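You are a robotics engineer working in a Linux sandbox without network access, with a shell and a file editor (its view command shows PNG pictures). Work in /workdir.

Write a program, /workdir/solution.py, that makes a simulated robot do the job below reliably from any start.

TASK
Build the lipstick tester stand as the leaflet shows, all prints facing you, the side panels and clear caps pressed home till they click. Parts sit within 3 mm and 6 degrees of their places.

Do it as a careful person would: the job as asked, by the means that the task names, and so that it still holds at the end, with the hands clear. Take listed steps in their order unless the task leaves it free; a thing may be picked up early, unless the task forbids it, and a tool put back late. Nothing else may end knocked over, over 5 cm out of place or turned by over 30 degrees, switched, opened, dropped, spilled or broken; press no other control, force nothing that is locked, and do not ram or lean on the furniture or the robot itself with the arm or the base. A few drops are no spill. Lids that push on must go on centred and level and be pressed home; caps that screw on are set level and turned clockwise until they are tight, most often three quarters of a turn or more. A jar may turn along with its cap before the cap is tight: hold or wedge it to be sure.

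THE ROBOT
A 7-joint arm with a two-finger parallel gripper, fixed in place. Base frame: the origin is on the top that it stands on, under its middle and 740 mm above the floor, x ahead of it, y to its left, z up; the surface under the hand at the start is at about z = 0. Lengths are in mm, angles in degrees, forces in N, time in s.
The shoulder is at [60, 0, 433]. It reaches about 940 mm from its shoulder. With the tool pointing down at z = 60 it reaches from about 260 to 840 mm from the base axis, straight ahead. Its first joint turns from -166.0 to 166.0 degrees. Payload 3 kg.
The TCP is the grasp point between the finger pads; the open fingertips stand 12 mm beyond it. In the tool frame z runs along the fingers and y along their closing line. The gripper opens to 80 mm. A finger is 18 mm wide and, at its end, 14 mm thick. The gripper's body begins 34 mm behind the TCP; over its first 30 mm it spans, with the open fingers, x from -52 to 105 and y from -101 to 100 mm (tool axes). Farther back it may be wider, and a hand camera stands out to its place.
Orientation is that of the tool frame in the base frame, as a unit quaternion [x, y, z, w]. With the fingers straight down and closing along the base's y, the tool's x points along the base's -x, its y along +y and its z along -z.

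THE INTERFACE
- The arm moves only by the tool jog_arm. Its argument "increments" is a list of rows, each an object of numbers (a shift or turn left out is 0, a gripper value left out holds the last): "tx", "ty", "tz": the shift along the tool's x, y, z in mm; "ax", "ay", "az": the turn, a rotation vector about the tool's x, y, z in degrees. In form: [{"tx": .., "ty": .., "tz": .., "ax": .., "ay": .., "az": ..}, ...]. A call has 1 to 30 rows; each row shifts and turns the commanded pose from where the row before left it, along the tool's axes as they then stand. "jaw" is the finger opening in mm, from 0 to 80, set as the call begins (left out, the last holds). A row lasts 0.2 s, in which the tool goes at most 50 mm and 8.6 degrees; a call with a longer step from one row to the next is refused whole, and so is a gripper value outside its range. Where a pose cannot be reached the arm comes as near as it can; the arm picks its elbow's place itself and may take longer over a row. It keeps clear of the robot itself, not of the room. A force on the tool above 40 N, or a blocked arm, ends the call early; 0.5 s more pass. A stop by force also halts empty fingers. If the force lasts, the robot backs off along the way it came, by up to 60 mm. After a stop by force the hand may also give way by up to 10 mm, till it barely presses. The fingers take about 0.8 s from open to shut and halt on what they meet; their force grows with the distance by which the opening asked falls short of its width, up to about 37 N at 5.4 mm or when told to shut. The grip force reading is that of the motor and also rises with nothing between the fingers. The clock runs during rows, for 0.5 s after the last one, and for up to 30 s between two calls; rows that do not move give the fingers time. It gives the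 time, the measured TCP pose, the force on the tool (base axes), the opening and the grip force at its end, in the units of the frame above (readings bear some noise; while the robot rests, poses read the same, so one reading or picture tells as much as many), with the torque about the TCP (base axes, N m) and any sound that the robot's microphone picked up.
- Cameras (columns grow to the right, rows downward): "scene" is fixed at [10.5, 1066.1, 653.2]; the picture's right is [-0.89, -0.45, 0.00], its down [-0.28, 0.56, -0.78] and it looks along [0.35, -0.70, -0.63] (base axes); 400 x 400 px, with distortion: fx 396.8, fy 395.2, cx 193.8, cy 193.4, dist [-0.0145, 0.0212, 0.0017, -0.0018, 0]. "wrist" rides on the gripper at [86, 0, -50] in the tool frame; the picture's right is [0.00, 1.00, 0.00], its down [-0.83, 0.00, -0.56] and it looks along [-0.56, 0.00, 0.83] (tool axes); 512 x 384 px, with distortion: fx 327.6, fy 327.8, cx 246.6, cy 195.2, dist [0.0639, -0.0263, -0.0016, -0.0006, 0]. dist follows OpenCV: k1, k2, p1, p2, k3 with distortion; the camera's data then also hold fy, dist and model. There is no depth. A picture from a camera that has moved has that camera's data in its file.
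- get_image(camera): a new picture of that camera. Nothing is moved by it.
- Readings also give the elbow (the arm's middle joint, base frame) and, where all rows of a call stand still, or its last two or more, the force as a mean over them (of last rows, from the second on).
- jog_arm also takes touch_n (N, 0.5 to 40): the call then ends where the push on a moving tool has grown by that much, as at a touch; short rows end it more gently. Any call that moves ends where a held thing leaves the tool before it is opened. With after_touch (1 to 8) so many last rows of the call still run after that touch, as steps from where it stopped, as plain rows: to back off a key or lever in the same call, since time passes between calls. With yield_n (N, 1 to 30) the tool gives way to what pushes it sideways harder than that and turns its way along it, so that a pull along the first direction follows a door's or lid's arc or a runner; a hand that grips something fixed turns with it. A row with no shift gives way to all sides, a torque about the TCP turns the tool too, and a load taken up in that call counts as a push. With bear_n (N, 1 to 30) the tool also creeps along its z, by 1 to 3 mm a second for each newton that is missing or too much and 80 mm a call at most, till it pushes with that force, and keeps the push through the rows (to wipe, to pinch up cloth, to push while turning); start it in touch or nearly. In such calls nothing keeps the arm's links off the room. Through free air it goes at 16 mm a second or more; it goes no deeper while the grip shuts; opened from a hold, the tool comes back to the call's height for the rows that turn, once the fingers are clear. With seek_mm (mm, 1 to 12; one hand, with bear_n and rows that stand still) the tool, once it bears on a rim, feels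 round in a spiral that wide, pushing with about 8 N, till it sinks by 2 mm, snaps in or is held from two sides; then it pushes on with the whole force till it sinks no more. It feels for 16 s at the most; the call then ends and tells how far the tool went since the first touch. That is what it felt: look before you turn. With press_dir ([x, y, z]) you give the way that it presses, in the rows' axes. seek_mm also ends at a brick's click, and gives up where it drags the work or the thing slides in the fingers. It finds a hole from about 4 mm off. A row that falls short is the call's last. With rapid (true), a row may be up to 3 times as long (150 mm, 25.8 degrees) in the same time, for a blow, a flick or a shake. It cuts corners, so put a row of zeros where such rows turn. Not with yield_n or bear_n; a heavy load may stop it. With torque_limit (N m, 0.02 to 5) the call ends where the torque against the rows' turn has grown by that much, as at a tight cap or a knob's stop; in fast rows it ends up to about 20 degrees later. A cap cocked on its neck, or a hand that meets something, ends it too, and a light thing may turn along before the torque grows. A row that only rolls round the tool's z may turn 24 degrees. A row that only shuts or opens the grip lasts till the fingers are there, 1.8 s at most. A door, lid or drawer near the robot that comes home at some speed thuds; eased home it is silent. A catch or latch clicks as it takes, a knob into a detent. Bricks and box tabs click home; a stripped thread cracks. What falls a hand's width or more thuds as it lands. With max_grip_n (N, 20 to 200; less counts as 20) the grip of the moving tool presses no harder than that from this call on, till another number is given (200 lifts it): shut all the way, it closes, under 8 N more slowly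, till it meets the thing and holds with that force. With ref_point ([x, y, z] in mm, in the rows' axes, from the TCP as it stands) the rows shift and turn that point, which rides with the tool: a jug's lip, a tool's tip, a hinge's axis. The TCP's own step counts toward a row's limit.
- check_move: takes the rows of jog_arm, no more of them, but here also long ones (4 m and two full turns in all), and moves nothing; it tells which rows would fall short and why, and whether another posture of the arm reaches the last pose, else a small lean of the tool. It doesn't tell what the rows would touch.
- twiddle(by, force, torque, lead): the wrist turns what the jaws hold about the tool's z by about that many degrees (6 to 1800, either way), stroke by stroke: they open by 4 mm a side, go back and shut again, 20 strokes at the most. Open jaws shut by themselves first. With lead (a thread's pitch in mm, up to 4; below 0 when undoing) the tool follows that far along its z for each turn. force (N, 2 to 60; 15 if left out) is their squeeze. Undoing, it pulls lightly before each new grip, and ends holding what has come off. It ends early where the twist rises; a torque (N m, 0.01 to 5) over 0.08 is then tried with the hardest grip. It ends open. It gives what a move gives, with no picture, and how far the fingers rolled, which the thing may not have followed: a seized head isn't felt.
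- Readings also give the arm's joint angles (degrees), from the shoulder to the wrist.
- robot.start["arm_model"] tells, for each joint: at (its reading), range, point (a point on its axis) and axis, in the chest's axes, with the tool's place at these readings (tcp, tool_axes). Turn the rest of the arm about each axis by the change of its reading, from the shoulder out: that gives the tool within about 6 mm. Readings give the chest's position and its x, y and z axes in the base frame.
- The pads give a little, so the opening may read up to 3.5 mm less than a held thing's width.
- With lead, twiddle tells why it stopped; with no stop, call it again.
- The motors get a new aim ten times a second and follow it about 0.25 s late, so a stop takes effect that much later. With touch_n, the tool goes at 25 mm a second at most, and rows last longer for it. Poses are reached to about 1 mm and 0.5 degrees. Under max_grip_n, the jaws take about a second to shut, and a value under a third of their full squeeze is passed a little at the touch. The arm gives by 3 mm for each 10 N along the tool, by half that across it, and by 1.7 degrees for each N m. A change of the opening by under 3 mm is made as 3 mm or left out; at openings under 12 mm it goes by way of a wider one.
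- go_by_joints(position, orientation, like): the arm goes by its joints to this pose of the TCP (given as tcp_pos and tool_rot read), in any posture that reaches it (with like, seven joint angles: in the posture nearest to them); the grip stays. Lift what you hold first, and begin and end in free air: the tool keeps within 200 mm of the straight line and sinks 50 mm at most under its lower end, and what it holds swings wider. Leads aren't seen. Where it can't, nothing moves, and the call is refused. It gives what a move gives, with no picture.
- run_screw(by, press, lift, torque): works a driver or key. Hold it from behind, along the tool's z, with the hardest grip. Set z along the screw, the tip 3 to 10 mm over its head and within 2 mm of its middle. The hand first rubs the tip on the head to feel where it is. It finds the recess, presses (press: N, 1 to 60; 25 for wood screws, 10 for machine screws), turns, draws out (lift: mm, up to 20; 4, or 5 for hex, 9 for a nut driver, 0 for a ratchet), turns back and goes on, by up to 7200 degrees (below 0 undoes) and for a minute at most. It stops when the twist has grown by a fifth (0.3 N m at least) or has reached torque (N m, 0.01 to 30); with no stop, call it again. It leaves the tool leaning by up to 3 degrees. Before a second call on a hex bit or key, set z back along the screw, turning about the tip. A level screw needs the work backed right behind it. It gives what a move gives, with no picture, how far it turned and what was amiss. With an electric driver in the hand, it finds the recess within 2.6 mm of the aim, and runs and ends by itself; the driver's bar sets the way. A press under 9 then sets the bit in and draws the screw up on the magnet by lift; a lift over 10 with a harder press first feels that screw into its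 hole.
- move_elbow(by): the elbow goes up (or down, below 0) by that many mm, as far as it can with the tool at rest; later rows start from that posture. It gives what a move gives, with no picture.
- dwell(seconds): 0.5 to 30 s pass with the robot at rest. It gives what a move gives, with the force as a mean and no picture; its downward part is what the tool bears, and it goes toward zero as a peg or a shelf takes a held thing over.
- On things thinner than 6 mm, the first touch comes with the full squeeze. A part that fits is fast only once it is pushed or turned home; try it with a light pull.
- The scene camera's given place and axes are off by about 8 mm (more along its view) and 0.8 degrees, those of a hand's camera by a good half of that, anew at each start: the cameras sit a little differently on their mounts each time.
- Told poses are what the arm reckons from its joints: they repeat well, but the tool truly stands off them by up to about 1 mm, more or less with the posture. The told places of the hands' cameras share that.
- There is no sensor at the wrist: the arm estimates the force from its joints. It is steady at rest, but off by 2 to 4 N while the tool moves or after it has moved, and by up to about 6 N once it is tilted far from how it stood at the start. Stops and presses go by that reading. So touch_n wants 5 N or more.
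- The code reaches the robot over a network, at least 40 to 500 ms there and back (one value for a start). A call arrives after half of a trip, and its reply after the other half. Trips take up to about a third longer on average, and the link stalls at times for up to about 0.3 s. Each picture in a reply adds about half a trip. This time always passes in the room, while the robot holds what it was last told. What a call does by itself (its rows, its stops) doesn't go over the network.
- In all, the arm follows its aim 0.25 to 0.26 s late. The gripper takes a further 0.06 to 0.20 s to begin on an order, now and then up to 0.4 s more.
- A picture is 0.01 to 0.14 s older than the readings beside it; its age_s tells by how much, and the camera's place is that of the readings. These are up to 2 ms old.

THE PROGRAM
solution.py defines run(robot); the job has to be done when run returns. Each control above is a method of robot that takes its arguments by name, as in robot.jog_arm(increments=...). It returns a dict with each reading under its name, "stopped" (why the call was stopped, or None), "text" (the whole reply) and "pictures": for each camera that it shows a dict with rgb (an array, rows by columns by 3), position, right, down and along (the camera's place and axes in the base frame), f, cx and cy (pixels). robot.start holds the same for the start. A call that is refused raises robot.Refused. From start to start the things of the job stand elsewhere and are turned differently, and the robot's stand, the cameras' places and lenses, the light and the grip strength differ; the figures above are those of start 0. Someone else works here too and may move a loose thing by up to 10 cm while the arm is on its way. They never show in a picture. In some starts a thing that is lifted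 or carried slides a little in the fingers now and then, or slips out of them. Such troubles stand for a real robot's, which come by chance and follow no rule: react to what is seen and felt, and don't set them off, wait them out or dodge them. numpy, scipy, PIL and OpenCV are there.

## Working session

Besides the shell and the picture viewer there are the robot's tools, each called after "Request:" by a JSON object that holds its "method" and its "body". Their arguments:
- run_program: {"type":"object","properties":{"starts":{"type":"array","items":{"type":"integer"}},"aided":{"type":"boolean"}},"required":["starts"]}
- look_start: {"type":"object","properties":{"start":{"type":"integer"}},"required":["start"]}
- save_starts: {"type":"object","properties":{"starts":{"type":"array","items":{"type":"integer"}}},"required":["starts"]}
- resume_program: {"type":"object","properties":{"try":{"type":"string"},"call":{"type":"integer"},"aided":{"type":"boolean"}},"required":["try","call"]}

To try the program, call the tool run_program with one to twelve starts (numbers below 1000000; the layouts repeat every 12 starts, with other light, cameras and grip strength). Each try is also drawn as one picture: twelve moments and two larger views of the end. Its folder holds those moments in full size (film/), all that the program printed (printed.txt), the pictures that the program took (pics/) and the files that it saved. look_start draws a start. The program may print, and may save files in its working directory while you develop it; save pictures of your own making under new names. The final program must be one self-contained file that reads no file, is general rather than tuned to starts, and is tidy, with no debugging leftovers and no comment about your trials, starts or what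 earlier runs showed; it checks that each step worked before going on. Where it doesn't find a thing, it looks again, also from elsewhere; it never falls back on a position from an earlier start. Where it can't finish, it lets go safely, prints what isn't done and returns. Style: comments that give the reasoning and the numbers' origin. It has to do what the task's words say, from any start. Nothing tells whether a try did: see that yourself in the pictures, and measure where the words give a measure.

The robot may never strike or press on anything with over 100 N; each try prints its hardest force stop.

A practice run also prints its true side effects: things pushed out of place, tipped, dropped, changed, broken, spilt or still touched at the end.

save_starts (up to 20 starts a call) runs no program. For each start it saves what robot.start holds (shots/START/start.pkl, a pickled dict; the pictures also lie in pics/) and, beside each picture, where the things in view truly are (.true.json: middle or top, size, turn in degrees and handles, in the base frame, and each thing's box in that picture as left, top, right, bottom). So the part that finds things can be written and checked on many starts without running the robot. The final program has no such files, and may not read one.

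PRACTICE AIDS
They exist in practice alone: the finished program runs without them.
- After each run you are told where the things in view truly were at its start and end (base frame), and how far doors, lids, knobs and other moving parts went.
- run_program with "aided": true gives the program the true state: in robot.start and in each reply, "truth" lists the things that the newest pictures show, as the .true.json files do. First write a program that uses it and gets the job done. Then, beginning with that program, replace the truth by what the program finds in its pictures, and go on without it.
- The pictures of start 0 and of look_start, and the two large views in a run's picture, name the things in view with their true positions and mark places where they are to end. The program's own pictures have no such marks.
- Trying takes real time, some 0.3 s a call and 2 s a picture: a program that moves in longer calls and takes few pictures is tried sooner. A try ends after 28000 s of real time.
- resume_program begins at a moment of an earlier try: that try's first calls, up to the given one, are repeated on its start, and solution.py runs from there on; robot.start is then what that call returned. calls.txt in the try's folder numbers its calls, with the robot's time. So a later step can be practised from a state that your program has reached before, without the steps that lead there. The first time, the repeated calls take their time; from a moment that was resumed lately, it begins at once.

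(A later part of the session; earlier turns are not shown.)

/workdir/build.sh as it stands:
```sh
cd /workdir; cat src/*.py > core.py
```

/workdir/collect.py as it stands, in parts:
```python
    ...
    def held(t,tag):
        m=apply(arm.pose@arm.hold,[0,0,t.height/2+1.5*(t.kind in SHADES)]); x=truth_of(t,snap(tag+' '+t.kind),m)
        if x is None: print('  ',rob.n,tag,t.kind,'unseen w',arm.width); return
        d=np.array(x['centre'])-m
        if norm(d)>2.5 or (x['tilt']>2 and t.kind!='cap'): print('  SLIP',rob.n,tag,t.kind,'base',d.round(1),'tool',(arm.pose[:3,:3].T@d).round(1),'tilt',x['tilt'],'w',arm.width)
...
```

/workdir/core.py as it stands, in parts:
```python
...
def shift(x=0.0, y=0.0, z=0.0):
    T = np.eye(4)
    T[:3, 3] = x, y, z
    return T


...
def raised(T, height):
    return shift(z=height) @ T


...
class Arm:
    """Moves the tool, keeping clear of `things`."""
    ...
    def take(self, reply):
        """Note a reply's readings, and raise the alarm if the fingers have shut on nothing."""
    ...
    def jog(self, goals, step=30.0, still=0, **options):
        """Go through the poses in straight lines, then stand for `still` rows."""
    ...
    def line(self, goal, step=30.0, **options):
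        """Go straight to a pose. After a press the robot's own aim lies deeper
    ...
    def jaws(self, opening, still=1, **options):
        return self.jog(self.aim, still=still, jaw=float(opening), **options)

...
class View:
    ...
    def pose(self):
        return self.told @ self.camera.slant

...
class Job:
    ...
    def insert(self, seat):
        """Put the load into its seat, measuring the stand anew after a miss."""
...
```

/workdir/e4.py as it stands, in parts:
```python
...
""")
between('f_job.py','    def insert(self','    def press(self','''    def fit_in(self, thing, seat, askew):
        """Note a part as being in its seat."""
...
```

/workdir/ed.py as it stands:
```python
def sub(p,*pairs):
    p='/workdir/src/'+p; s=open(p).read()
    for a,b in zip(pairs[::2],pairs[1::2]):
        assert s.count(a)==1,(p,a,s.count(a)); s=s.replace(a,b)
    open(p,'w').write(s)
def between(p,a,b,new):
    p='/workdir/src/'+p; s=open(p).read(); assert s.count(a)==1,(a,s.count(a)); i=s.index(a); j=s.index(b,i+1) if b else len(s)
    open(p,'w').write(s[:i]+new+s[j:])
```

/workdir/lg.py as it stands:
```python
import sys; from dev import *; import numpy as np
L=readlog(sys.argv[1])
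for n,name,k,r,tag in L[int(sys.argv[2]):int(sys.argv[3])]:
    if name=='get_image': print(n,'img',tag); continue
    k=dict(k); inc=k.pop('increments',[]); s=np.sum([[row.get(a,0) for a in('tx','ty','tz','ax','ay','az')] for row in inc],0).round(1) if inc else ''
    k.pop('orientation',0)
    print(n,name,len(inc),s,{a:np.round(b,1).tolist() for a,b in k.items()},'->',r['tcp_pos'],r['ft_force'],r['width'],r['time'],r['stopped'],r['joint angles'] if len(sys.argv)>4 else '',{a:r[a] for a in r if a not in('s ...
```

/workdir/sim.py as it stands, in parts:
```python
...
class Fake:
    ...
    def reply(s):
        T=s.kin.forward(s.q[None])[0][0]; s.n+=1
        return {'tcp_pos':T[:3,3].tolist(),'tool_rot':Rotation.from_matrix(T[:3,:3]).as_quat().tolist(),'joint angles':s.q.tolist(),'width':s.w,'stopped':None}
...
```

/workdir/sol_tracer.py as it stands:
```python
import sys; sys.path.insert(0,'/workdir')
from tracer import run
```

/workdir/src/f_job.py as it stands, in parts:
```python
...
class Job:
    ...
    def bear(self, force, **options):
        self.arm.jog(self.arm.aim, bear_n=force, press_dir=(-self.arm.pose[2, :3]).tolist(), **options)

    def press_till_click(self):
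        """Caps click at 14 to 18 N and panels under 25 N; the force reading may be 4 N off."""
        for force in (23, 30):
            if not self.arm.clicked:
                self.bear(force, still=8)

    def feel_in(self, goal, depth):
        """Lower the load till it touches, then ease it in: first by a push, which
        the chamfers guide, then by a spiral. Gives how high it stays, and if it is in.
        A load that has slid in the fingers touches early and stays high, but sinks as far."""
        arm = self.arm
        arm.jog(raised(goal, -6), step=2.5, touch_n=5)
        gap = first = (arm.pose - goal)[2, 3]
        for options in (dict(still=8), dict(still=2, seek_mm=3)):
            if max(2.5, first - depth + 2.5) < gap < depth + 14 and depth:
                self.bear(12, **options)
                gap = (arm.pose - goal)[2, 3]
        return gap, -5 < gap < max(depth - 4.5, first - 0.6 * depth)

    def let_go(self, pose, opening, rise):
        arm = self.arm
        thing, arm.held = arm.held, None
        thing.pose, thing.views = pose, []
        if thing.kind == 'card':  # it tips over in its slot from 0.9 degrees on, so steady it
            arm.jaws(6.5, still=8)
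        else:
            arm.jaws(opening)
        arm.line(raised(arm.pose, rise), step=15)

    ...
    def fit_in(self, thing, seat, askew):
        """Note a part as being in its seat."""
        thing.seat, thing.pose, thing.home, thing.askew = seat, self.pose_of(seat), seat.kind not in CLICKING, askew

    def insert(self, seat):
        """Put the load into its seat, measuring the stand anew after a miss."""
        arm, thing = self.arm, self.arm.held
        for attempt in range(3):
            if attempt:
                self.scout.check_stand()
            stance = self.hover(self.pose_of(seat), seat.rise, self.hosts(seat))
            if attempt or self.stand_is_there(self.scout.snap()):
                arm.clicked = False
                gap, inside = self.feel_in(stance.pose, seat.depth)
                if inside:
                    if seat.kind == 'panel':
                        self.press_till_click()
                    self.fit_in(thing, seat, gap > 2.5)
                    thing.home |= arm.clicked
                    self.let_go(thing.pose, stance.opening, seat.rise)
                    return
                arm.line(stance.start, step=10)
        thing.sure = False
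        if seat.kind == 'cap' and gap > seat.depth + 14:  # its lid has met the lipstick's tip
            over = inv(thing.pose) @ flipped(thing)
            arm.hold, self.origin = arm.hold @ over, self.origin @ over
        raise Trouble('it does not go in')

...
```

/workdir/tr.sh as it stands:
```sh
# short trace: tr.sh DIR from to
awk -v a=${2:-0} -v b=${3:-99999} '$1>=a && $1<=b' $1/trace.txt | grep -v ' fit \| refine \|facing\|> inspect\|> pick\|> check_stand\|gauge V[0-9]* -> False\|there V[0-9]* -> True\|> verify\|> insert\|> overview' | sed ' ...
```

Request:
{"method": "resume_program", "body": {"try": "031_start36", "call": 794, "aided": true}}

```text
start 36: the program ran to its end; ended at 1706 s after 67 calls; force stops 0; side effects: none; picture: runs/033_start36/film.png
truly, at the start (base frame, mm): lipstick stand plinth middle [381.0, 347.0, 10.0], turned -90.0 degrees; white tier bar middle [198.0, 327.0, 9.0], turned -88.0 degrees; ruby tester lipstick middle [164.0, 555.0, 38.0], turned 131.0 degrees; coral tester lipstick middle [135.0, 652.0, 38.0], turned 151.0 degrees; peony tester lipstick middle [482.0, 523.0, 38.0], turned -24.0 degrees; grey tier bar middle [255.0, 350.0, 9.0], turned -90.0 degrees; violet tester lipstick middle [76.0, 707.0, 38.0], turned 88.0 degrees; cocoa tester lipstick middle [434.0, 534.0, 38.0], turned 35.0 degrees; sand tester lipstick middle [280.0, 711.0, 38.0], turned -133.0 degrees; header card middle [383.0, 53.0, 104.0], turned -91.0 degrees; applicator pot middle [141.0, 489.0, 27.0], turned 25.0 degrees; stepped side panel middle [277.0, 96.0, 58.0], turned -91.0 degrees; stepped side panel middle [275.0, 16.0, 58.0], turned -91.0 degrees; clear lipstick cap middle [130.0, 401.0, 11.0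], turned 172.0 degrees; clear lipstick cap middle [482.0, 402.0, 11.0], turned -71.0 degrees; clear lipstick cap middle [534.0, 572.0, 11.0], turned -161.0 degrees
truly, at the end (base frame, mm): lipstick stand plinth middle [381.0, 346.0, 10.0], turned -90.0 degrees; white tier bar middle [341.0, 375.0, 43.0], turned -90.0 degrees; ruby tester lipstick middle [342.0, 431.0, 76.0], turned 70.0 degrees; coral tester lipstick middle [342.0, 375.0, 76.0], turned -77.0 degrees; peony tester lipstick middle [342.0, 321.0, 76.0], turned -174.0 degrees; grey tier bar middle [397.0, 375.0, 79.0], turned -90.0 degrees; violet tester lipstick middle [397.0, 430.0, 112.0], turned -165.0 degrees; cocoa tester lipstick middle [397.0, 375.0, 112.0], turned 139.0 degrees; sand tester lipstick middle [397.0, 320.0, 112.0], turned -43.0 degrees; header card middle [442.0, 375.0, 106.0], turned -90.0 degrees; applicator pot middle [354.0, 234.0, 37.0], turned -75.0 degrees; stepped side panel middle [369.0, 280.0, 50.0], turned -90.0 degrees; stepped side panel middle [369.0, 470.0, 50.0], turned -90.0 degrees; clear lipstick cap middle [342.0, 321.0, 96.0], turned -96.0 degrees; clear lipstick cap middle [397.0, 375.0, 132.0], turned -15.0 degrees; clear lipstick cap middle [342.0, 375.0, 98.0], turned -179.0 degrees
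start [440.9 347.  191.4] [2.0, -0.4, -0.4] [0.2, 0.07, 0.09] 2.8 [([441.0, 375.0, 106.0], 0, [6.0, 206.0])]
6.5 [440.9 347.1 191.4] [2.0, -0.4, -0.5] [0.16, 0.09, 0.09] 5.5 [([440.0, 375.0, 106.0], 0, [6.0, 206.0])]
4 [440.9 347.1 191.4] [1.9, 0.0, -0.4] [0.16, 0.1, 0.1] 5.5 [([441.0, 375.0, 106.0], 0, [6.0, 206.0])]
14 [440.9 347.1 191.4] [2.1, -0.1, -0.5] [0.16, 0.09, 0.09] 14.5 [([444.0, 375.0, 106.0], 2, [6.0, 206.0])]
4 [440.9 347.1 191.4] [2.0, -0.2, -0.5] [0.18, 0.1, 0.1] 5.0 [([441.0, 375.0, 106.0], 0, [6.0, 206.0])]
up [440.8 346.8 225.5] [1.0, 0.7, -2.5] [-0.28, 0.02, 0.15] 5.0 [([445.0, 375.0, 106.0], 3, [6.0, 206.0])]
dx -3 narrow [437.2 347.2 191.5] [3.1, 0.5, -0.5] [-0.01, 0.21, -0.04] 4.0 [([439.0, 375.0, 106.0], 1, [6.0, 206.0])]
   wide [437.2 347.2 191.5] [3.0, 0.3, -0.5] [0.02, 0.18, -0.03] 30.0 [([439.0, 375.0, 106.0], 1, [6.0, 206.0])]
dx -2 narrow [438.5 346.6 191.4] [-0.1, 1.3, -0.2] [-0.12, -0.04, 0.12] 3.8 [([439.0, 375.0, 106.0], 1, [6.0, 206.0])]
   wide [438.5 346.6 191.3] [0.1, 1.0, -0.2] [-0.1, -0.04, 0.12] 29.9 [([438.0, 375.0, 106.0], 1, [6.0, 206.0])]
dx -1 narrow [439.7 347.2 191.3] [-0.5, 1.5, -0.8] [-0.1, -0.14, 0.17] 3.8 [([440.0, 375.0, 106.0], 0, [6.0, 206.0])]
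   wide [439.7 347.3 191.3] [-0.6, 1.9, -0.6] [-0.12, -0.14, 0.17] 29.8 [([436.0, 375.0, 106.0], 3, [6.0, 206.0])]
dx 0 narrow [441.  346.7 191.7] [0.3, 1.0, -0.1] [-0.11, -0.3, 0.23] 3.7 [([441.0, 375.0, 106.0], 0, [6.0, 206.0])]
   wide [441.  346.7 191.6] [0.3, 1.5, 0.0] [-0.14, -0.31, 0.22] 29.8 [([436.0, 375.0, 106.0], 3, [6.0, 206.0])]
dx 1 narrow [441.7 347.3 191.9] [1.5, 0.1, -1.4] [-0.04, -0.09, 0.05] 3.4 [([441.0, 375.0, 106.0], 0, [6.0, 206.0])]
   wide [441.7 347.3 191.9] [1.3, -0.1, -1.6] [-0.03, -0.11, 0.05] 30.4 [([442.0, 375.0, 106.0], 1, [6.0, 206.0])]
dx 2 narrow [442.5 347.2 191.4] [0.2, -0.2, -1.1] [0.0, -0.15, 0.11] 4.7 [([442.0, 375.0, 106.0], 1, [6.0, 206.0])]
   wide [442.5 347.2 191.4] [0.3, -0.3, -1.0] [0.01, -0.13, 0.1] 29.8 [([442.0, 375.0, 106.0], 1, [6.0, 206.0])]
dx 3 narrow [443.7 346.4 191.8] [1.1, 0.3, 0.5] [0.12, -0.1, 0.03] 3.4 [([442.0, 375.0, 106.0], 1, [6.0, 206.0])]
   wide [443.7 346.4 191.8] [1.0, 0.5, 0.9] [0.1, -0.13, 0.02] 30.4 [([442.0, 375.0, 106.0], 1, [6.0, 206.0])]
```

```bash
cd /workdir && cat > solution.py <<'EOF'
import sys; sys.path.insert(0,'/workdir')
from core import *
def run(robot):
    arm=Arm.__new__(Arm); arm.robot=robot; arm.reply=robot.start; arm.clicked=False; arm.held=None; arm.take(robot.start); arm.aim=arm.pose; home=arm.pose
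    def get():
        r=robot.get_image(camera='wrist')
        return [(t['centre'][0],t['tilt']) for t in r.get('truth',[]) if 'card' in t['name'] or 'plinth' in t['name']]
    for mode in 'ABC':
      for e in (-1.5,0,1.5,-0.7,0.7):
        h=shift(e)@home
        arm.jaws(30); arm.line(h,step=10); arm.jaws(0); arm.line(raised(h,4),step=5)
        if mode=='B': h=shift(2.5)@h; arm.jog(raised(h,4),step=2)
        arm.jog(raised(h,-3),step=2.5,touch_n=5); h=arm.pose
        if mode=='A':
            arm.jaws(6); w=arm.width; arm.jog([shift(-7)@h,shift(3.5)@h],step=1.5)
        if mode=='C':
            arm.jaws(6); w=arm.width; arm.jog([shift(-7)@h,shift(2.5)@h],step=1.5)
        a=get(); f=arm.reply['ft_force'][0]
        arm.jaws(15,still=5); arm.line(raised(arm.pose,34),step=15); b=get()
        robot.dwell(seconds=30); c=get()
        print(mode,e,round(arm.pose[0,3],1),w if mode!='B' else '',f,a,b,c)
EOF
```

```text
(no output)
```

Request:
{"method": "resume_program", "body": {"try": "031_start36", "call": 794, "aided": true}}

```text
start 36: the program ran to its end; ended at 2316 s after 190 calls; force stops 0; side effects: none; picture: runs/034_start36/film.png
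truly, at the start (base frame, mm): lipstick stand plinth middle [381.0, 347.0, 10.0], turned -90.0 degrees; white tier bar middle [198.0, 327.0, 9.0], turned -88.0 degrees; ruby tester lipstick middle [164.0, 555.0, 38.0], turned 131.0 degrees; coral tester lipstick middle [135.0, 652.0, 38.0], turned 151.0 degrees; peony tester lipstick middle [482.0, 523.0, 38.0], turned -24.0 degrees; grey tier bar middle [255.0, 350.0, 9.0], turned -90.0 degrees; violet tester lipstick middle [76.0, 707.0, 38.0], turned 88.0 degrees; cocoa tester lipstick middle [434.0, 534.0, 38.0], turned 35.0 degrees; sand tester lipstick middle [280.0, 711.0, 38.0], turned -133.0 degrees; header card middle [383.0, 53.0, 104.0], turned -91.0 degrees; applicator pot middle [141.0, 489.0, 27.0], turned 25.0 degrees; stepped side panel middle [277.0, 96.0, 58.0], turned -91.0 degrees; stepped side panel middle [275.0, 16.0, 58.0], turned -91.0 degrees; clear lipstick cap middle [130.0, 401.0, 11.0], turned 172.0 degrees; clear lipstick cap middle [482.0, 402.0, 11.0], turned -71.0 degrees; clear lipstick cap middle [534.0, 572.0, 11.0], turned -161.0 degrees
truly, at the end (base frame, mm): lipstick stand plinth middle [381.0, 346.0, 10.0], turned -90.0 degrees; white tier bar middle [341.0, 375.0, 43.0], turned -90.0 degrees; ruby tester lipstick middle [342.0, 431.0, 76.0], turned 70.0 degrees; coral tester lipstick middle [342.0, 375.0, 76.0], turned -77.0 degrees; peony tester lipstick middle [342.0, 321.0, 76.0], turned -174.0 degrees; grey tier bar middle [397.0, 375.0, 79.0], turned -90.0 degrees; violet tester lipstick middle [397.0, 430.0, 112.0], turned -165.0 degrees; cocoa tester lipstick middle [397.0, 375.0, 112.0], turned 139.0 degrees; sand tester lipstick middle [397.0, 320.0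, 112.0], turned -43.0 degrees; header card middle [442.0, 375.0, 106.0], turned -90.0 degrees; applicator pot middle [354.0, 234.0, 37.0], turned -75.0 degrees; stepped side panel middle [369.0, 280.0, 50.0], turned -90.0 degrees; stepped side panel middle [369.0, 470.0, 50.0], turned -90.0 degrees; clear lipstick cap middle [342.0, 321.0, 96.0], turned -96.0 degrees; clear lipstick cap middle [397.0, 375.0, 132.0], turned -15.0 degrees; clear lipstick cap middle [342.0, 375.0, 98.0], turned -179.0 degrees
A -1.5 442.7 5.5 0.0 [(381.0, 0), (442.0, 1)] [(381.0, 0), (442.0, 1)] [(381.0, 0), (442.0, 1)]
A 0 443.6 5.4 -0.2 [(381.0, 0), (443.0, 1)] [(381.0, 0), (443.0, 1)] [(381.0, 0), (443.0, 1)]
A 1.5 444.5 5.5 0.2 [(381.0, 0), (442.0, 1)] [(381.0, 0), (443.0, 1)] [(381.0, 0), (443.0, 1)]
A -0.7 442.6 5.4 0.0 [(381.0, 0), (442.0, 1)] [(381.0, 0), (442.0, 1)] [(381.0, 0), (442.0, 1)]
A 0.7 443.9 5.4 1.0 [(381.0, 0), (443.0, 1)] [(381.0, 0), (443.0, 1)] [(381.0, 0), (443.0, 1)]
B -1.5 441.1  1.8 [(381.0, 0), (441.0, 0)] [(381.0, 0), (443.0, 1)] [(381.0, 0), (443.0, 1)]
B 0 442.1  0.7 [(381.0, 0), (442.0, 1)] [(381.0, 0), (445.0, 3)] [(381.0, 0), (445.0, 3)]
B 1.5 444.5  -1.3 [(381.0, 0), (443.0, 1)] [(381.0, 0), (443.0, 1)] [(381.0, 0), (443.0, 1)]
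B -0.7 442.3  0.2 [(381.0, 0), (442.0, 1)] [(381.0, 0), (445.0, 3)] [(381.0, 0), (445.0, 3)]
B 0.7 443.4  0.5 [(381.0, 0), (442.0, 1)] [(381.0, 0), (442.0, 1)] [(381.0, 0), (442.0, 1)]
C -1.5 442.7 5.5 -0.7 [(381.0, 0), (442.0, 1)] [(381.0, 0), (442.0, 1)] [(381.0, 0), (442.0, 1)]
C 0 443.7 5.5 -0.7 [(381.0, 0), (442.0, 1)] [(381.0, 0), (442.0, 1)] [(381.0, 0), (442.0, 1)]
C 1.5 445.6 5.4 -0.6 [(381.0, 0), (444.0, 2)] [(381.0, 0), (444.0, 2)] [(381.0, 0), (444.0, 2)]
C -0.7 443.5 5.5 0.2 [(381.0, 0), (442.0, 1)] [(381.0, 0), (442.0, 1)] [(381.0, 0), (442.0, 1)]
C 0.7 443.5 5.5 -0.4 [(381.0, 0), (442.0, 1)] [(381.0, 0), (442.0, 1)] [(381.0, 0), (442.0, 1)]
```

```bash
cd /workdir && cat > e5.py <<'EOF'
from ed import *
between('f_job.py','    def press_till_click','    def feel_in','''    def press_till_click(self, forces=(23, 30)):
        """Caps click at 12 to 18 N and panels under 25 N; the force reading may be 4 N off."""
        for force in forces:
            if not self.arm.clicked:
                self.bear(force, still=8)

    def settle_card(self, goal):
        """Let go bolt upright, the card would topple, kick its foot across the slot and
        lean by 3 degrees. So rock it one way between loose fingers, which levers its foot
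        to the other wall, and rest it against that wall. A new try takes the other wall."""
        arm = self.arm
        across = self.scout.plinth.pose[:3, 1] * (1 if arm.held.mishaps % 2 else -1)
        arm.jaws(6)
        arm.jog([shift(*step * across) @ raised(goal, (arm.pose - goal)[2, 3]) for step in (-7, 2.5)], step=1.5)

''')
sub('f_job.py',"""        if thing.kind == 'card':  # it tips over in its slot from 0.9 degrees on, so steady it
            arm.jaws(6.5, still=8)
        else:
            arm.jaws(opening)
""","""        arm.jaws(opening)
""","""                    if seat.kind == 'panel':
                        self.press_till_click()
                    self.fit_in(thing, seat, gap > 2.5)
                    thing.home |= arm.clicked
                    self.let_go(thing.pose, stance.opening, seat.rise)
                    return
""","""                    if seat.kind == 'panel':
                        self.press_till_click()
                    elif seat.kind == 'cap':  # from 20 N on it slides in the fingers
                        self.press_till_click((16, 20))
                    elif seat.kind == 'card':
                        self.settle_card(stance.pose)
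                    self.fit_in(thing, seat, gap > 2.5)
                    self.let_go(thing.pose, stance.opening, seat.rise)
                    thing.home |= arm.clicked
                    return
""")
EOF
python3 e5.py && sh build.sh && cp sol_tracer.py solution.py && sh tr.sh runs/031_start36 420 460 170; sh tr.sh runs/031_start36 655 700 170;  sh tr.sh runs/031_start37 510 560 170
```

```text
 422 841 135 plan cap(71.6 598.2 10.3 top>150 t90) (397.4 428.8 110.0 y-90.1) 55 [violet(397.4 428.8 74.5 y-90.1)] 25 -> [way(c1.1 grasp(-6 0 28 lean45 c1.0) yaw150 tilt4
 433 864 137 ! insert Lost the cap is not where it should be
 433 864 137 ! mount Lost the cap is not where it should be
 433 864 137 > find_again cap [[69.6, 609.4, 42.8] [47.1, 611.7, 35.7]]
 444 882 140 search cap [V436 V440 V444] arr -> [cap(81.4 605.2 10.3 top>151 t90) 0.34]
 444 882 141 search cap [V436 V440 V444] arr -> [cap(43.1 626.4 10.7 top>-29 t92) 0.35]
 444 882 142 search cap [V436 V440 V444] arr -> [cap(43.1 626.4 10.9 top>-29 t92) 0.36]
 444 882 142 search cap [V436 V440 V444] arr -> [cap(43.0 626.4 10.5 top>-29 t91) 0.36]
 444 882 142 > mount seat:cap(-28,16)
 447 888 143 plan cap(-0.5 464.6 10.3 top>118 t90) (397.4 374.8 110.0 y-90.1) 55 [cocoa(397.4 374.8 74.5 y-90.1)] 9 -> [way(c1.0 grasp(-6 0 28 lean45 c1.0) yaw118 tilt45 
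 655 1324 197 plan cap(341.8 709.4 10.4 top>2 t90) (341.2 320.8 74.0 y-90.1) 55 [peony(341.2 320.8 38.5 y-90.1)] 9 -> [way(c4.3 grasp(-7 0 22 lean86 c4.3) yaw94 tilt11 sl
 665 1345 197 > set_down (1.8 427.8 10.3 top>120 t90)
 671 1360 200 feel_in (-9.1 446.7 17.1 y32.1 t169.4) 0.00 -> [0.08 False]
 678 1369 200 ! inspect Lost the cap is not where it should be
 678 1369 200 ! mount Lost the cap is not where it should be
 678 1369 200 > find_again cap [[-9.1, 446.7, 10.4]]
 691 1390 203 search cap [V681 V685 V691] arr -> [cap(31.3 445.8 10.3 top>124 t90) 0.42]
 691 1390 203 > mount seat:cap(-82,16)
 695 1396 203 plan cap(31.3 444.4 10.3 top>124 t90) (397.3 428.8 110.0 y-90.1) 55 [violet(397.3 428.8 74.5 y-90.1)] 9 -> [way(c1.0 grasp(-6 0 28 lean45 c1.0) yaw124 tilt4
 510 952 161 > mount seat:cap(-82,-40)
 514 956 162 plan cap(597.0 447.0 10.4 top>-147 t90) (614.7 132.0 74.0 y-135.0) 55 [ruby(614.7 132.0 38.5 y-135.0)] 9 -> [way(c3.9 grasp(-6 0 28 lean50 c1.1) yaw-147 tilt
 520 968 163 ! pick Lost the cap is not where it should be
 520 968 163 ! mount Lost the cap is not where it should be
 520 968 163 > find_again cap [[578.7, 435.0, 10.4]]
 532 988 166 search cap [V524 V528 V532] arr -> [cap(533.5 375.0 10.3 top>-141 t90) 0.33]
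 532 988 167 search cap [V524 V528 V532] arr -> [cap(533.3 375.3 9.6 top>-141 t89) 0.32]
 532 988 167 search cap [V524 V528 V532] arr -> [cap(499.1 348.0 9.0 top>38 t86) 0.32]
 532 988 168 search cap [V524 V528 V532] arr -> [cap(499.1 347.8 9.5 top>38 t89) 0.33]
 532 988 168 > mount seat:cap(-28,-40)
 535 994 171 plan cap(807.0 168.1 10.3 top>157 t90) (576.5 93.7 74.0 y-135.0) 55 [coral(576.5 93.7 38.5 y-135.0)] 9 -> [way(c2.0 grasp(-3 0 22 lean90 c2.0) yaw157 tilt0 o
 546 1017 173 > set_down (409.6 218.4 10.3 top>30 t90)
 552 1033 176 feel_in (428.7 229.4 13.7 y-150.0 t180.0) 0.00 -> [1.00 False]
 557 1040 177 plan cap(411.7 217.0 10.3 top>27 t90) (576.5 93.7 74.0 y-135.0) 55 [coral(576.5 93.7 38.5 y-135.0)] 25 -> [way(c1.0 grasp(-6 0 28 lean45 c1.0) yaw27 tilt45 
```

```bash
cd /workdir && python3 lg.py runs/031_start36 426 435 | cut -c1-240; python3 lg.py runs/031_start36 669 675 | cut -c1-240; grep -n ' 42[2-9] \| 43[0-3] ' runs/031_start36/trace.txt | sed 's/  */ /g' | cut -c1-250
```

```text
426 go_by_joints 0  {'position': [13.5, 631.4, 55.2], 'like': [102.6, 69.4, 1.0, 65.4, -32.5, 81.2, -31.3]} -> [13.7, 631.8, 55.7] [0.7, 0.9, -0.9] 32.2 851.5 None  {}
427 jog_arm 1 [-0.3  0.4  0.4  0.1 -0.2  0. ] {} -> [13.9, 631.5, 54.4] [0.3, 1.4, -0.9] 32.2 852.7 None  {}
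428 img 
429 jog_arm 1 [-0.2  0.3  9.8  0.2  0.  -0.2] {} -> [19.1, 628.0, 47.8] [1.9, 1.1, -1.4] 32.2 854.5 None  {}
430 jog_arm 9 [ 0. -0. 45.  0.  0.  0.] {'touch_n': 9} -> [46.9, 612.0, 15.5] [0.7, 0.8, 0.3] 32.2 857.2 None  {}
431 jog_arm 2 [0. 0. 0. 0. 0. 0.] {'jaw': 0.0, 'max_grip_n': 20} -> [46.7, 612.1, 15.6] [0.7, 0.9, 0.2] 20.0 859.7 None  {}
432 jog_arm 2 [ 14.1   0.  -14.1   0.    0.    0. ] {} -> [47.1, 611.7, 35.7] [1.6, 1.4, -0.3] 20.0 861.0 None  {}
433 go_by_joints 0  {'position': [194.4, 575.5, 91.1], 'like': [83.6, 59.5, 0.2, 77.3, -21.9, 81.8, -78.5]} -> [92.2, 607.0, 50.0] [3.7, 1.9, -1.1] 2.9 864.4 the held thing left the tool; the commanded pose is now the measured one  {}
434 go_by_joints 0  {'position': [41.9, 556.1, 237.1], 'like': [96.9, 22.4, -0.0, 118.0, -26.1, 52.4, -11.3]} -> [42.4, 555.7, 237.0] [1.2, -1.2, -1.4] 0.0 867.5 None  {}
669 go_by_joints 0  {'position': [-9.1, 446.7, 97.1], 'like': [105.2, 29.4, -5.2, 136.9, 28.0, 23.2, -138.6]} -> [-9.8, 447.0, 97.6] [0.5, 2.3, 0.7] 44.0 1354.3 None  {}
670 jog_arm 2 [ 8.4 -2.1 44.6  0.2  0.1  0.1] {} -> [-8.8, 447.1, 52.0] [2.9, 0.9, 0.0] 44.0 1355.6 None  {}
671 jog_arm 17 [ 7.2 -2.3 40.3  0.   0.   0. ] {'touch_n': 5} -> [-8.6, 446.1, 17.2] [0.0, 0.3, 0.2] 44.0 1359.8 stopped in row 16: the force on the tool changed by as much as was asked; the commanded pose now lies on the row's line, as far
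672 jog_arm 2 [0. 0. 0. 0. 0. 0.] {'jaw': 56.0} -> [-8.6, 446.1, 17.2] [0.2, 0.5, -1.1] 56.0 1361.4 None  {}
673 jog_arm 3 [ -6.1   1.8 -34.4   0.    0.    0. ] {} -> [-8.7, 446.3, 51.8] [1.3, 1.3, -1.2] 56.0 1362.9 None  {}
674 jog_arm 4 [  9.9   1.3 -66.2   4.3  12.8 -21.7] {} -> [3.4, 456.1, 117.0] [-0.3, -0.4, -0.5] 56.0 1364.8 None  {}
117: 201 422 78 refine grey(254.9 349.9 0.0 y-90.0) [V201] -> 0.62 now grey(255.0 350.0 0.0 y-90.0)
118: 201 422 78 facing grey(255.0 350.0 0.0 y-90.0) V201 2.00
119: 206 431 79 refine grey(255.0 350.0 0.0 y-90.0) [V201 V206] -> 0.64 now grey(254.9 349.9 0.0 y-90.0)
120: 206 431 79 refine cap(257.2 470.5 10.4 top>42 t90) [V11 V14 V17 V21 V25 V28] -> 0.29 now cap(257.5 470.1 10.4 top>43 t90)
121: 206 431 79 refine cap(151.5 398.0 10.4 top>171 t90) [V11 V14 V17 V21 V25 V28] -> 0.48 now cap(151.6 398.2 10.4 top>172 t90)
122: 206 431 79 plan grey(254.9 349.9 0.0 y-90.0) (397.5 374.7 70.0 y-90.0) 45 [] 9 -> [way(c8.0 grasp(0 0 22 lean0 c2.3) yaw90 tilt0 o46) (397.5 374.7 70.0 y-90.0)]
123: 206 431 79 > pick grey(254.9 349.9 0.0 y-90.0) way(c8.0 grasp(0 0 22 lean0 c2.3) yaw90 tilt0 o46) [V201 V206]
243: 422 841 134 refine cap(70.1 595.8 10.3 top>150 t90) [V422] -> 0.41 now cap(71.6 598.2 10.3 top>150 t90)
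244: 422 841 134 refine cap(2.1 467.4 10.3 top>120 t90) [V422] -> 0.36 now cap(1.5 465.5 10.3 top>122 t90)
245: 422 841 135 plan cap(71.6 598.2 10.3 top>150 t90) (397.4 428.8 110.0 y-90.1) 55 [violet(397.4 428.8 74.5 y-90.1)] 25 -> [way(c1.1 grasp(-6 0 28 lean45 c1.0) yaw150 tilt45 o33) (397.4 428.8 110.0 y-90.1)]
246: 422 841 135 > pick cap(71.6 598.2 10.3 top>150 t90) way(c1.1 grasp(-6 0 28 lean45 c1.0) yaw150 tilt45 o33) [V422]
247: 428 853 136 refine cap(71.6 598.2 10.3 top>150 t90) [V428] -> 0.34 now cap(71.3 598.4 10.3 top>151 t90)
248: 432 861 136 > insert seat:cap(-82,16)
249: 433 864 137 ! insert Lost the cap is not where it should be
250: 433 864 137 ! mount Lost the cap is not where it should be
251: 433 864 137 > find_again cap [[69.6, 609.4, 42.8] [47.1, 611.7, 35.7]]
```

Request:
{"method": "run_program", "body": {"starts": [38,40,41,42]}}

```text
start 38: the program ran to its end; ended at 1158 s after 728 calls; force stops 0; side effects: none; picture: runs/035_start38/film.png
truly, at the start (base frame, mm): lipstick stand plinth middle [597.0, 91.0, 10.0], turned -141.0 degrees; white tier bar middle [460.0, 253.0, 9.0], turned -132.0 degrees; ruby tester lipstick middle [469.0, 470.0, 38.0], turned 7.0 degrees; coral tester lipstick middle [890.0, 231.0, 38.0], turned -159.0 degrees; peony tester lipstick middle [796.0, 230.0, 38.0], turned -130.0 degrees; grey tier bar middle [525.0, 202.0, 9.0], turned -130.0 degrees; violet tester lipstick middle [840.0, 273.0, 38.0], turned 134.0 degrees; cocoa tester lipstick middle [803.0, 179.0, 38.0], turned 31.0 degrees; sand tester lipstick middle [398.0, 314.0, 38.0], turned -55.0 degrees; header card middle [431.0, -134.0, 104.0], turned -137.0 degrees; applicator pot middle [323.0, 251.0, 27.0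], turned 19.0 degrees; stepped side panel middle [388.0, -28.0, 58.0], turned -137.0 degrees; stepped side panel middle [329.0, -82.0, 58.0], turned -137.0 degrees; clear lipstick cap middle [546.0, 507.0, 11.0], turned 82.0 degrees; clear lipstick cap middle [612.0, 320.0, 11.0], turned 153.0 degrees; clear lipstick cap middle [619.0, 526.0, 11.0], turned -122.0 degrees
truly, at the end (base frame, mm): lipstick stand plinth middle [597.0, 91.0, 10.0], turned -141.0 degrees; white tier bar middle [594.0, 141.0, 43.0], turned -141.0 degrees; ruby tester lipstick middle [637.0, 175.0, 76.0], turned -170.0 degrees; coral tester lipstick middle [594.0, 141.0, 76.0], turned -165.0 degrees; peony tester lipstick middle [552.0, 106.0, 76.0], turned -148.0 degrees; grey tier bar middle [630.0, 97.0, 79.0], turned -141.0 degrees; violet tester lipstick middle [673.0, 131.0, 112.0], turned -52.0 degrees; cocoa tester lipstick middle [631.0, 97.0, 112.0], turned 76.0 degrees; sand tester lipstick middle [588.0, 62.0, 112.0], turned -49.0 degrees; header card middle [658.0, 61.0, 106.0], turned -141.0 degrees; applicator pot middle [494.0, 41.0, 37.0], turned -12.0 degrees; stepped side panel middle [538.0, 58.0, 50.0], turned -141.0 degrees; stepped side panel middle [685.0, 179.0, 50.0], turned -141.0 degrees; clear lipstick cap middle [588.0, 62.0, 132.0], turned -51.0 degrees; clear lipstick cap middle [631.0, 97.0, 132.0], turned -81.0 degrees; clear lipstick cap middle [637.0, 175.0, 96.0], turned 53.0 degrees
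Trying again: no grasp of the coral has room.
Looking again: the cap is not where it should be.
The stand is built.
calls 728 time 1157.7 cpu 225
plinth (598.2 90.8 -0.0 y-140.9)

start 40: the program ran to its end; ended at 956 s after 569 calls; force stops 0; side effects: none; picture: runs/035_start40/film.png
truly, at the start (base frame, mm): lipstick stand plinth middle [578.0, 38.0, 10.0], turned -134.0 degrees; white tier bar middle [427.0, 191.0, 9.0], turned 50.0 degrees; ruby tester lipstick middle [776.0, 395.0, 38.0], turned 45.0 degrees; coral tester lipstick middle [904.0, 127.0, 38.0], turned -152.0 degrees; peony tester lipstick middle [835.0, 325.0, 38.0], turned -70.0 degrees; grey tier bar middle [319.0, 219.0, 9.0], turned 50.0 degrees; violet tester lipstick middle [387.0, 38.0, 38.0], turned 37.0 degrees; cocoa tester lipstick middle [525.0, 436.0, 38.0], turned -82.0 degrees; sand tester lipstick middle [436.0, 325.0, 38.0], turned 1.0 degrees; header card middle [437.0, -203.0, 104.0], turned -137.0 degrees; applicator pot middle [256.0, 36.0, 27.0], turned -1.0 degrees; stepped side panel middle [394.0, -97.0, 58.0], turned -137.0 degrees; stepped side panel middle [335.0, -152.0, 58.0], turned -137.0 degrees; clear lipstick cap middle [582.0, 463.0, 11.0], turned -26.0 degrees; clear lipstick cap middle [653.0, 447.0, 11.0], turned -137.0 degrees; clear lipstick cap middle [530.0, 201.0, 11.0], turned -143.0 degrees
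truly, at the end (base frame, mm): lipstick stand plinth middle [578.0, 39.0, 10.0], turned -134.0 degrees; white tier bar middle [569.0, 86.0, 43.0], turned -134.0 degrees; ruby tester lipstick middle [776.0, 395.0, 38.0], turned 45.0 degrees; coral tester lipstick middle [904.0, 127.0, 38.0], turned -152.0 degrees; peony tester lipstick middle [835.0, 325.0, 38.0], turned -70.0 degrees; grey tier bar middle [610.0, 48.0, 79.0], turned -134.0 degrees; violet tester lipstick middle [648.0, 87.0, 112.0], turned 44.0 degrees; cocoa tester lipstick middle [572.0, 9.0, 112.0], turned 40.0 degrees; sand tester lipstick middle [436.0, 325.0, 38.0], turned 1.0 degrees; header card middle [437.0, -203.0, 104.0], turned -137.0 degrees; applicator pot middle [256.0, 36.0, 27.0], turned -1.0 degrees; stepped side panel middle [523.0, -1.0, 50.0], turned -134.0 degrees; stepped side panel middle [655.0, 136.0, 50.0], turned -134.0 degrees; clear lipstick cap middle [582.0, 463.0, 11.0], turned -26.0 degrees; clear lipstick cap middle [653.0, 447.0, 11.0], turned -137.0 degrees; clear lipstick cap middle [593.0, 256.0, 11.0], turned 127.0 degrees
Looking again: the panel is not where it should be.
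Trying again: a move fell short (the held thing left the tool; the commanded pose is now the measured one).
Looking again: the panel is not where it should be.
Trying again: the cocoa is not to be seen.
Trying again: the cocoa is not to be seen.
Trying again: the cocoa is not to be seen.
Trying again: the cocoa is not to be seen.
Trying again: the cocoa is not to be seen.
Trying again: the cocoa is not to be seen.
Not done: cocoa, ruby, coral, peony, cap, cap, cap, cap, cap, cap, pot, card
calls 569 time 955.2 cpu 202
plinth (576.9 37.9 -0.0 y-134.1)

start 41: the program ran to its end; ended at 1611 s after 957 calls; force stops 0; side effects: none; picture: runs/035_start41/film.png
truly, at the start (base frame, mm): lipstick stand plinth middle [409.0, 342.0, 10.0], turned -94.0 degrees; white tier bar middle [128.0, 394.0, 9.0], turned -142.0 degrees; ruby tester lipstick middle [473.0, 538.0, 38.0], turned -27.0 degrees; coral tester lipstick middle [555.0, 627.0, 38.0], turned -56.0 degrees; peony tester lipstick middle [360.0, 718.0, 38.0], turned -172.0 degrees; grey tier bar middle [270.0, 363.0, 9.0], turned -91.0 degrees; violet tester lipstick middle [480.0, 693.0, 38.0], turned -4.0 degrees; cocoa tester lipstick middle [204.0, 510.0, 38.0], turned -68.0 degrees; sand tester lipstick middle [512.0, 634.0, 38.0], turned 22.0 degrees; header card middle [432.0, 70.0, 104.0], turned -83.0 degrees; applicator pot middle [172.0, 248.0, 27.0], turned 54.0 degrees; stepped side panel middle [321.0, 97.0, 58.0], turned -83.0 degrees; stepped side panel middle [331.0, 17.0, 58.0], turned -83.0 degrees; clear lipstick cap middle [424.0, 577.0, 11.0], turned 95.0 degrees; clear lipstick cap middle [215.0, 732.0, 11.0], turned 85.0 degrees; clear lipstick cap middle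 [269.0, 713.0, 11.0], turned 53.0 degrees
truly, at the end (base frame, mm): lipstick stand plinth middle [407.0, 340.0, 10.0], turned -93.0 degrees; white tier bar middle [369.0, 371.0, 43.0], turned -93.0 degrees; ruby tester lipstick middle [372.0, 427.0, 76.0], turned 127.0 degrees; coral tester lipstick middle [369.0, 371.0, 76.0], turned -35.0 degrees; peony tester lipstick middle [366.0, 317.0, 76.0], turned 165.0 degrees; grey tier bar middle [425.0, 368.0, 79.0], turned -93.0 degrees; violet tester lipstick middle [428.0, 423.0, 112.0], turned 138.0 degrees; cocoa tester lipstick middle [425.0, 368.0, 112.0], turned -104.0 degrees; sand tester lipstick middle [422.0, 314.0, 112.0], turned -130.0 degrees; header card middle [469.0, 365.0, 106.0], turned -93.0 degrees; applicator pot middle [374.0, 231.0, 37.0], turned 150.0 degrees; stepped side panel middle [391.0, 275.0, 50.0], turned -93.0 degrees; stepped side panel middle [401.0, 464.0, 50.0], turned -93.0 degrees; clear lipstick cap middle [422.0, 314.0, 132.0], turned -108.0 degrees; clear lipstick cap middle [369.0, 371.0, 96.0], turned -152.0 degrees; clear lipstick cap middle [372.0, 427.0, 96.0], turned 21.0 degrees
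Looking again: the panel is not where it should be.
Looking again: the panel is not where it should be.
Looking again: the panel is not where it should be.
Looking again: the panel is not where it should be.
Looking again: the cap is not where it should be.
Looking again: the cap is not where it should be.
Looking again: the cap is not where it should be.
Trying again: it does not go in.
The stand is built.
calls 957 time 1610.4 cpu 292
plinth (407.0 340.9 -0.0 y-93.0)

start 42: the program ran to its end; ended at 1117 s after 691 calls; force stops 0; side effects: none; picture: runs/035_start42/film.png
truly, at the start (base frame, mm): lipstick stand plinth middle [500.0, 33.0, 10.0], turned -135.0 degrees; white tier bar middle [398.0, 180.0, 9.0], turned -139.0 degrees; ruby tester lipstick middle [248.0, 182.0, 38.0], turned -3.0 degrees; coral tester lipstick middle [680.0, 154.0, 38.0], turned 99.0 degrees; peony tester lipstick middle [851.0, 152.0, 38.0], turned 9.0 degrees; grey tier bar middle [421.0, 121.0, 9.0], turned 44.0 degrees; violet tester lipstick middle [803.0, 226.0, 38.0], turned 98.0 degrees; cocoa tester lipstick middle [727.0, 331.0, 38.0], turned -37.0 degrees; sand tester lipstick middle [744.0, 214.0, 38.0], turned -45.0 degrees; header card middle [325.0, -186.0, 104.0], turned -140.0 degrees; applicator pot middle [210.0, 53.0, 27.0], turned 3.0 degrees; stepped side panel middle [287.0, -78.0, 58.0], turned -140.0 degrees; stepped side panel middle [226.0, -130.0, 58.0], turned -140.0 degrees; clear lipstick cap middle [364.0, 347.0, 11.0], turned -21.0 degrees; clear lipstick cap middle [546.0, 488.0, 11.0], turned -132.0 degrees; clear lipstick cap middle [429.0, 430.0, 11.0], turned -56.0 degrees
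truly, at the end (base frame, mm): lipstick stand plinth middle [498.0, 34.0, 10.0], turned -135.0 degrees; white tier bar middle [490.0, 82.0, 43.0], turned -135.0 degrees; ruby tester lipstick middle [528.0, 121.0, 76.0], turned 52.0 degrees; coral tester lipstick middle [490.0, 83.0, 76.0], turned -104.0 degrees; peony tester lipstick middle [451.0, 44.0, 76.0], turned -9.0 degrees; grey tier bar middle [530.0, 43.0, 79.0], turned -135.0 degrees; violet tester lipstick middle [569.0, 82.0, 112.0], turned -86.0 degrees; cocoa tester lipstick middle [530.0, 42.0, 112.0], turned 150.0 degrees; sand tester lipstick middle [492.0, 4.0, 112.0], turned -173.0 degrees; header card middle [325.0, -186.0, 104.0], turned -140.0 degrees; applicator pot middle [210.0, 53.0, 27.0], turned 3.0 degrees; stepped side panel middle [442.0, -5.0, 50.0], turned -135.0 degrees; stepped side panel middle [576.0, 130.0, 50.0], turned -135.0 degrees; clear lipstick cap middle [530.0, 42.0, 132.0], turned 137.0 degrees; clear lipstick cap middle [546.0, 488.0, 11.0], turned -132.0 degrees; clear lipstick cap middle [492.0, 4.0, 132.0], turned -72.0 degrees
Looking again: the cap is not where it should be.
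Looking again: the cap is not where it should be.
Looking again: the cap is not where it should be.
Looking again: the cap is not where it should be.
Looking again: the cap is not where it should be.
Looking again: the cap is not where it should be.
Not done: cap, pot, card
calls 691 time 1116.9 cpu 231
plinth (497.8 34.1 -0.0 y-134.7)
```

```bash
cd /workdir && grep 'search' runs/035_start40/trace.txt | head -40 | sed 's/  */ /g; s/\[V[^]]*\] arr//' | cut -c1-120; sh tr.sh runs/035_start40 55 200 200
```

```text
 4 4 0 search plinth  -> [plinth(573.1 29.8 -0.0 y45.4) 0.39]
 11 13 1 search plinth  -> [plinth(573.0 35.0 -0.0 y45.4) 0.28]
 26 32 4 search leaflet  -> [leaflet(629.9 -84.1 6.0 top>-46 t30) 0.60]
 26 32 5 search panel  -> [panel(392.2 -96.8 16.0 y-137.8) 0.33]
 26 32 6 search panel  -> [panel(332.3 -154.2 16.0 y-138.1) 0.29]
 44 61 12 search tray  -> [tray(711.0 287.7 0.0 y-45.1) 0.65]
 44 61 13 search white  -> [white(426.9 190.8 -0.0 y49.8) 0.70]
 44 61 14 search grey  -> [grey(318.9 219.0 0.0 y49.6) 0.60]
 44 61 15 search pot  -> [pot(255.8 35.9 -0.0 y108.1) 0.51]
 44 61 16 search peony  -> [peony(836.1 325.5 -0.0 y104.4) 0.41]
 44 61 16 search coral  -> [coral(905.1 127.1 0.0 y-123.0) 0.47]
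 44 61 17 search ruby  -> [ruby(776.5 395.8 -0.0 y-84.6) 0.39]
 44 61 17 search violet  -> [violet(386.5 38.0 0.0 y98.4) 0.36]
 44 61 18 search cocoa  -> [None 0.00]
 44 61 19 search sand  -> [sand(525.1 435.7 0.0 y-151.8) 0.25]
 44 61 20 search cap  -> [cap(547.8 214.1 10.4 top>-143 t90) 0.33]
 44 61 21 search cap  -> [cap(638.5 432.3 10.3 top>45 t90) 0.38]
 44 61 22 search cap  -> [cap(840.2 125.7 10.3 top>-48 t90) 0.30]
 44 61 23 search cap  -> [cap(533.2 351.6 10.4 top>4 t90) 0.28]
 44 61 24 search cap  -> [cap(503.0 385.4 10.4 top>-178 t90) 0.36]
 44 61 25 search cap  -> [cap(559.7 470.6 10.4 top>-22 t90) 0.24]
 63 104 29 search cocoa  -> [None 0.00]
 63 104 29 search cocoa  -> [None 0.00]
 63 104 30 search cocoa  -> [None 0.00]
 63 104 31 search cocoa  -> [None 0.00]
 83 139 37 search cocoa  -> [None 0.00]
 83 139 38 search cocoa  -> [None 0.00]
 83 139 38 search cocoa  -> [None 0.00]
 83 139 39 search cocoa  -> [None 0.00]
 161 279 67 search panel  -> [panel(393.4 -97.2 16.0 y-136.8) 0.29]
 161 279 69 search panel  -> [panel(395.5 -97.1 28.1 top>-135 t27) 0.27]
 161 279 70 search panel  -> [panel(395.2 -97.4 28.0 y-136.6 t13.3) 0.32]
 161 279 72 search panel  -> [panel(394.7 -96.7 28.6 y-136.8 t6.3) 0.36]
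 189 332 82 search panel  -> [panel(389.6 -98.9 16.0 y-141.4) 0.22]
 189 332 83 search panel  -> [panel(393.0 -95.7 15.9 y-136.9 t8.3) 0.37]
 189 332 85 search panel  -> [panel(393.0 -96.0 15.7 y-137.1 t8.1) 0.39]
 189 332 86 search panel  -> [panel(392.7 -94.8 28.0 y-137.2 t12.2) 0.28]
 333 585 127 search cocoa  -> [None 0.00]
 333 585 128 search cocoa  -> [None 0.00]
 333 585 128 search cocoa  -> [None 0.00]
 63 104 29 search cocoa [V46 V50 V53 V56 V60 V63] arr -> [None 0.00]
 63 104 29 search cocoa [V46 V50 V53 V56 V60 V63] arr -> [None 0.00]
 63 104 30 search cocoa [V46 V50 V53 V56 V60 V63] arr -> [None 0.00]
 63 104 31 search cocoa [V46 V50 V53 V56 V60 V63] arr -> [None 0.00]
 83 139 37 search cocoa [V67 V71 V74 V77 V80 V83] arr -> [None 0.00]
 83 139 38 search cocoa [V67 V71 V74 V77 V80 V83] arr -> [None 0.00]
 83 139 38 search cocoa [V67 V71 V74 V77 V80 V83] arr -> [None 0.00]
 83 139 39 search cocoa [V67 V71 V74 V77 V80 V83] arr -> [None 0.00]
 83 139 39 > clear_back 
 83 139 39 is_barred pot(255.8 35.9 -0.0 y108.1) -> False
 83 139 39 is_barred peony(836.1 325.5 -0.0 y104.4) -> False
 83 139 40 is_barred coral(905.1 127.1 0.0 y-123.0) -> False
 83 139 40 is_barred ruby(776.5 395.8 -0.0 y-84.6) -> False
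 83 139 41 is_barred violet(386.5 38.0 0.0 y98.4) -> False
 83 139 41 is_barred sand(525.1 435.7 0.0 y-151.8) -> False
 83 139 42 is_barred cap(547.8 214.1 10.4 top>-143 t90) -> False
 83 139 42 is_barred cap(638.5 432.3 10.3 top>45 t90) -> False
 83 139 43 is_barred cap(840.2 125.7 10.3 top>-48 t90) -> False
 83 139 43 is_barred cap(533.2 351.6 10.4 top>4 t90) -> False
 83 139 43 is_barred cap(503.0 385.4 10.4 top>-178 t90) -> False
 83 139 43 is_barred cap(559.7 470.6 10.4 top>-22 t90) -> False
 83 139 43 > mount seat:panel(-124,-12)
 92 162 49 plan panel(334.6 -151.9 16.0 y-137.1) (655.3 134.4 8.0 y-134.2) 35 [] 9 -> [way(c3.5 grasp(0 9 57 lean10 c0.2) yaw-47 tilt10 o18) (655.3 134.4 8.0 y-134.2)]
 115 209 55 feel_in (661.8 128.2 65.4 y135.8 t170.0) 12 -> [0.47 True]
 123 220 56 > mount seat:panel(66,-12)
 132 234 58 plan panel(393.0 -97.7 16.0 y-137.2) (522.7 -1.8 8.0 y-134.2) 35 [] 9 -> [way(c0.1 grasp(0 9 56 lean0 c0.0) yaw-47 tilt0 o18) (522.7 -1.8 8.0 y-134.2)]
 141 251 61 ! pick Lost the panel is not where it should be
 141 251 61 ! mount Lost the panel is not where it should be
 141 251 61 > find_again panel [[398.6, -104.0, 82.0] [398.3, -103.6, 72.1]]
 142 252 62 ! find_again Trouble a move fell short (the held thing left the tool; the commanded pose is now the measured one)
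 142 252 62 > mount seat:panel(66,-12)
 142 252 62 > find_again panel []
 161 279 67 search panel [V147 V151 V153 V156 V159 V161] arr -> [panel(393.4 -97.2 16.0 y-136.8) 0.29]
 161 279 69 search panel [V147 V151 V153 V156 V159 V161] arr -> [panel(395.5 -97.1 28.1 top>-135 t27) 0.27]
 161 279 70 search panel [V147 V151 V153 V156 V159 V161] arr -> [panel(395.2 -97.4 28.0 y-136.6 t13.3) 0.32]
 161 279 72 search panel [V147 V151 V153 V156 V159 V161] arr -> [panel(394.7 -96.7 28.6 y-136.8 t6.3) 0.36]
 169 298 76 plan panel(393.1 -96.7 16.0 y-136.9) (522.7 -1.8 8.0 y-134.2) 35 [] 9 -> [way(c0.1 grasp(0 9 56 lean0 c0.0) yaw-47 tilt0 o18) (522.7 -1.8 8.0 y-134.2)]
 178 316 78 ! pick Lost the panel is not where it should be
 178 316 78 ! mount Lost the panel is not where it should be
 178 316 78 > find_again panel [[398.5, -103.0, 82.2] [398.5, -103.3, 72.0]]
 189 332 82 search panel [V182 V186 V189] arr -> [panel(389.6 -98.9 16.0 y-141.4) 0.22]
 189 332 83 search panel [V182 V186 V189] arr -> [panel(393.0 -95.7 15.9 y-136.9 t8.3) 0.37]
 189 332 85 search panel [V182 V186 V189] arr -> [panel(393.0 -96.0 15.7 y-137.1 t8.1) 0.39]
 189 332 86 search panel [V182 V186 V189] arr -> [panel(392.7 -94.8 28.0 y-137.2 t12.2) 0.28]
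 189 332 86 > mount seat:panel(66,-12)
 200 356 93 plan panel(393.3 -96.2 15.7 y-137.0 t8.2) (522.7 -1.8 8.0 y-134.2) 35 [] 9 -> [way(c0.6 grasp(0 9 56 lean0 c0.0) yaw-47 tilt8 o18) (522.7 -1.8 8.0 y-134.2)]
```

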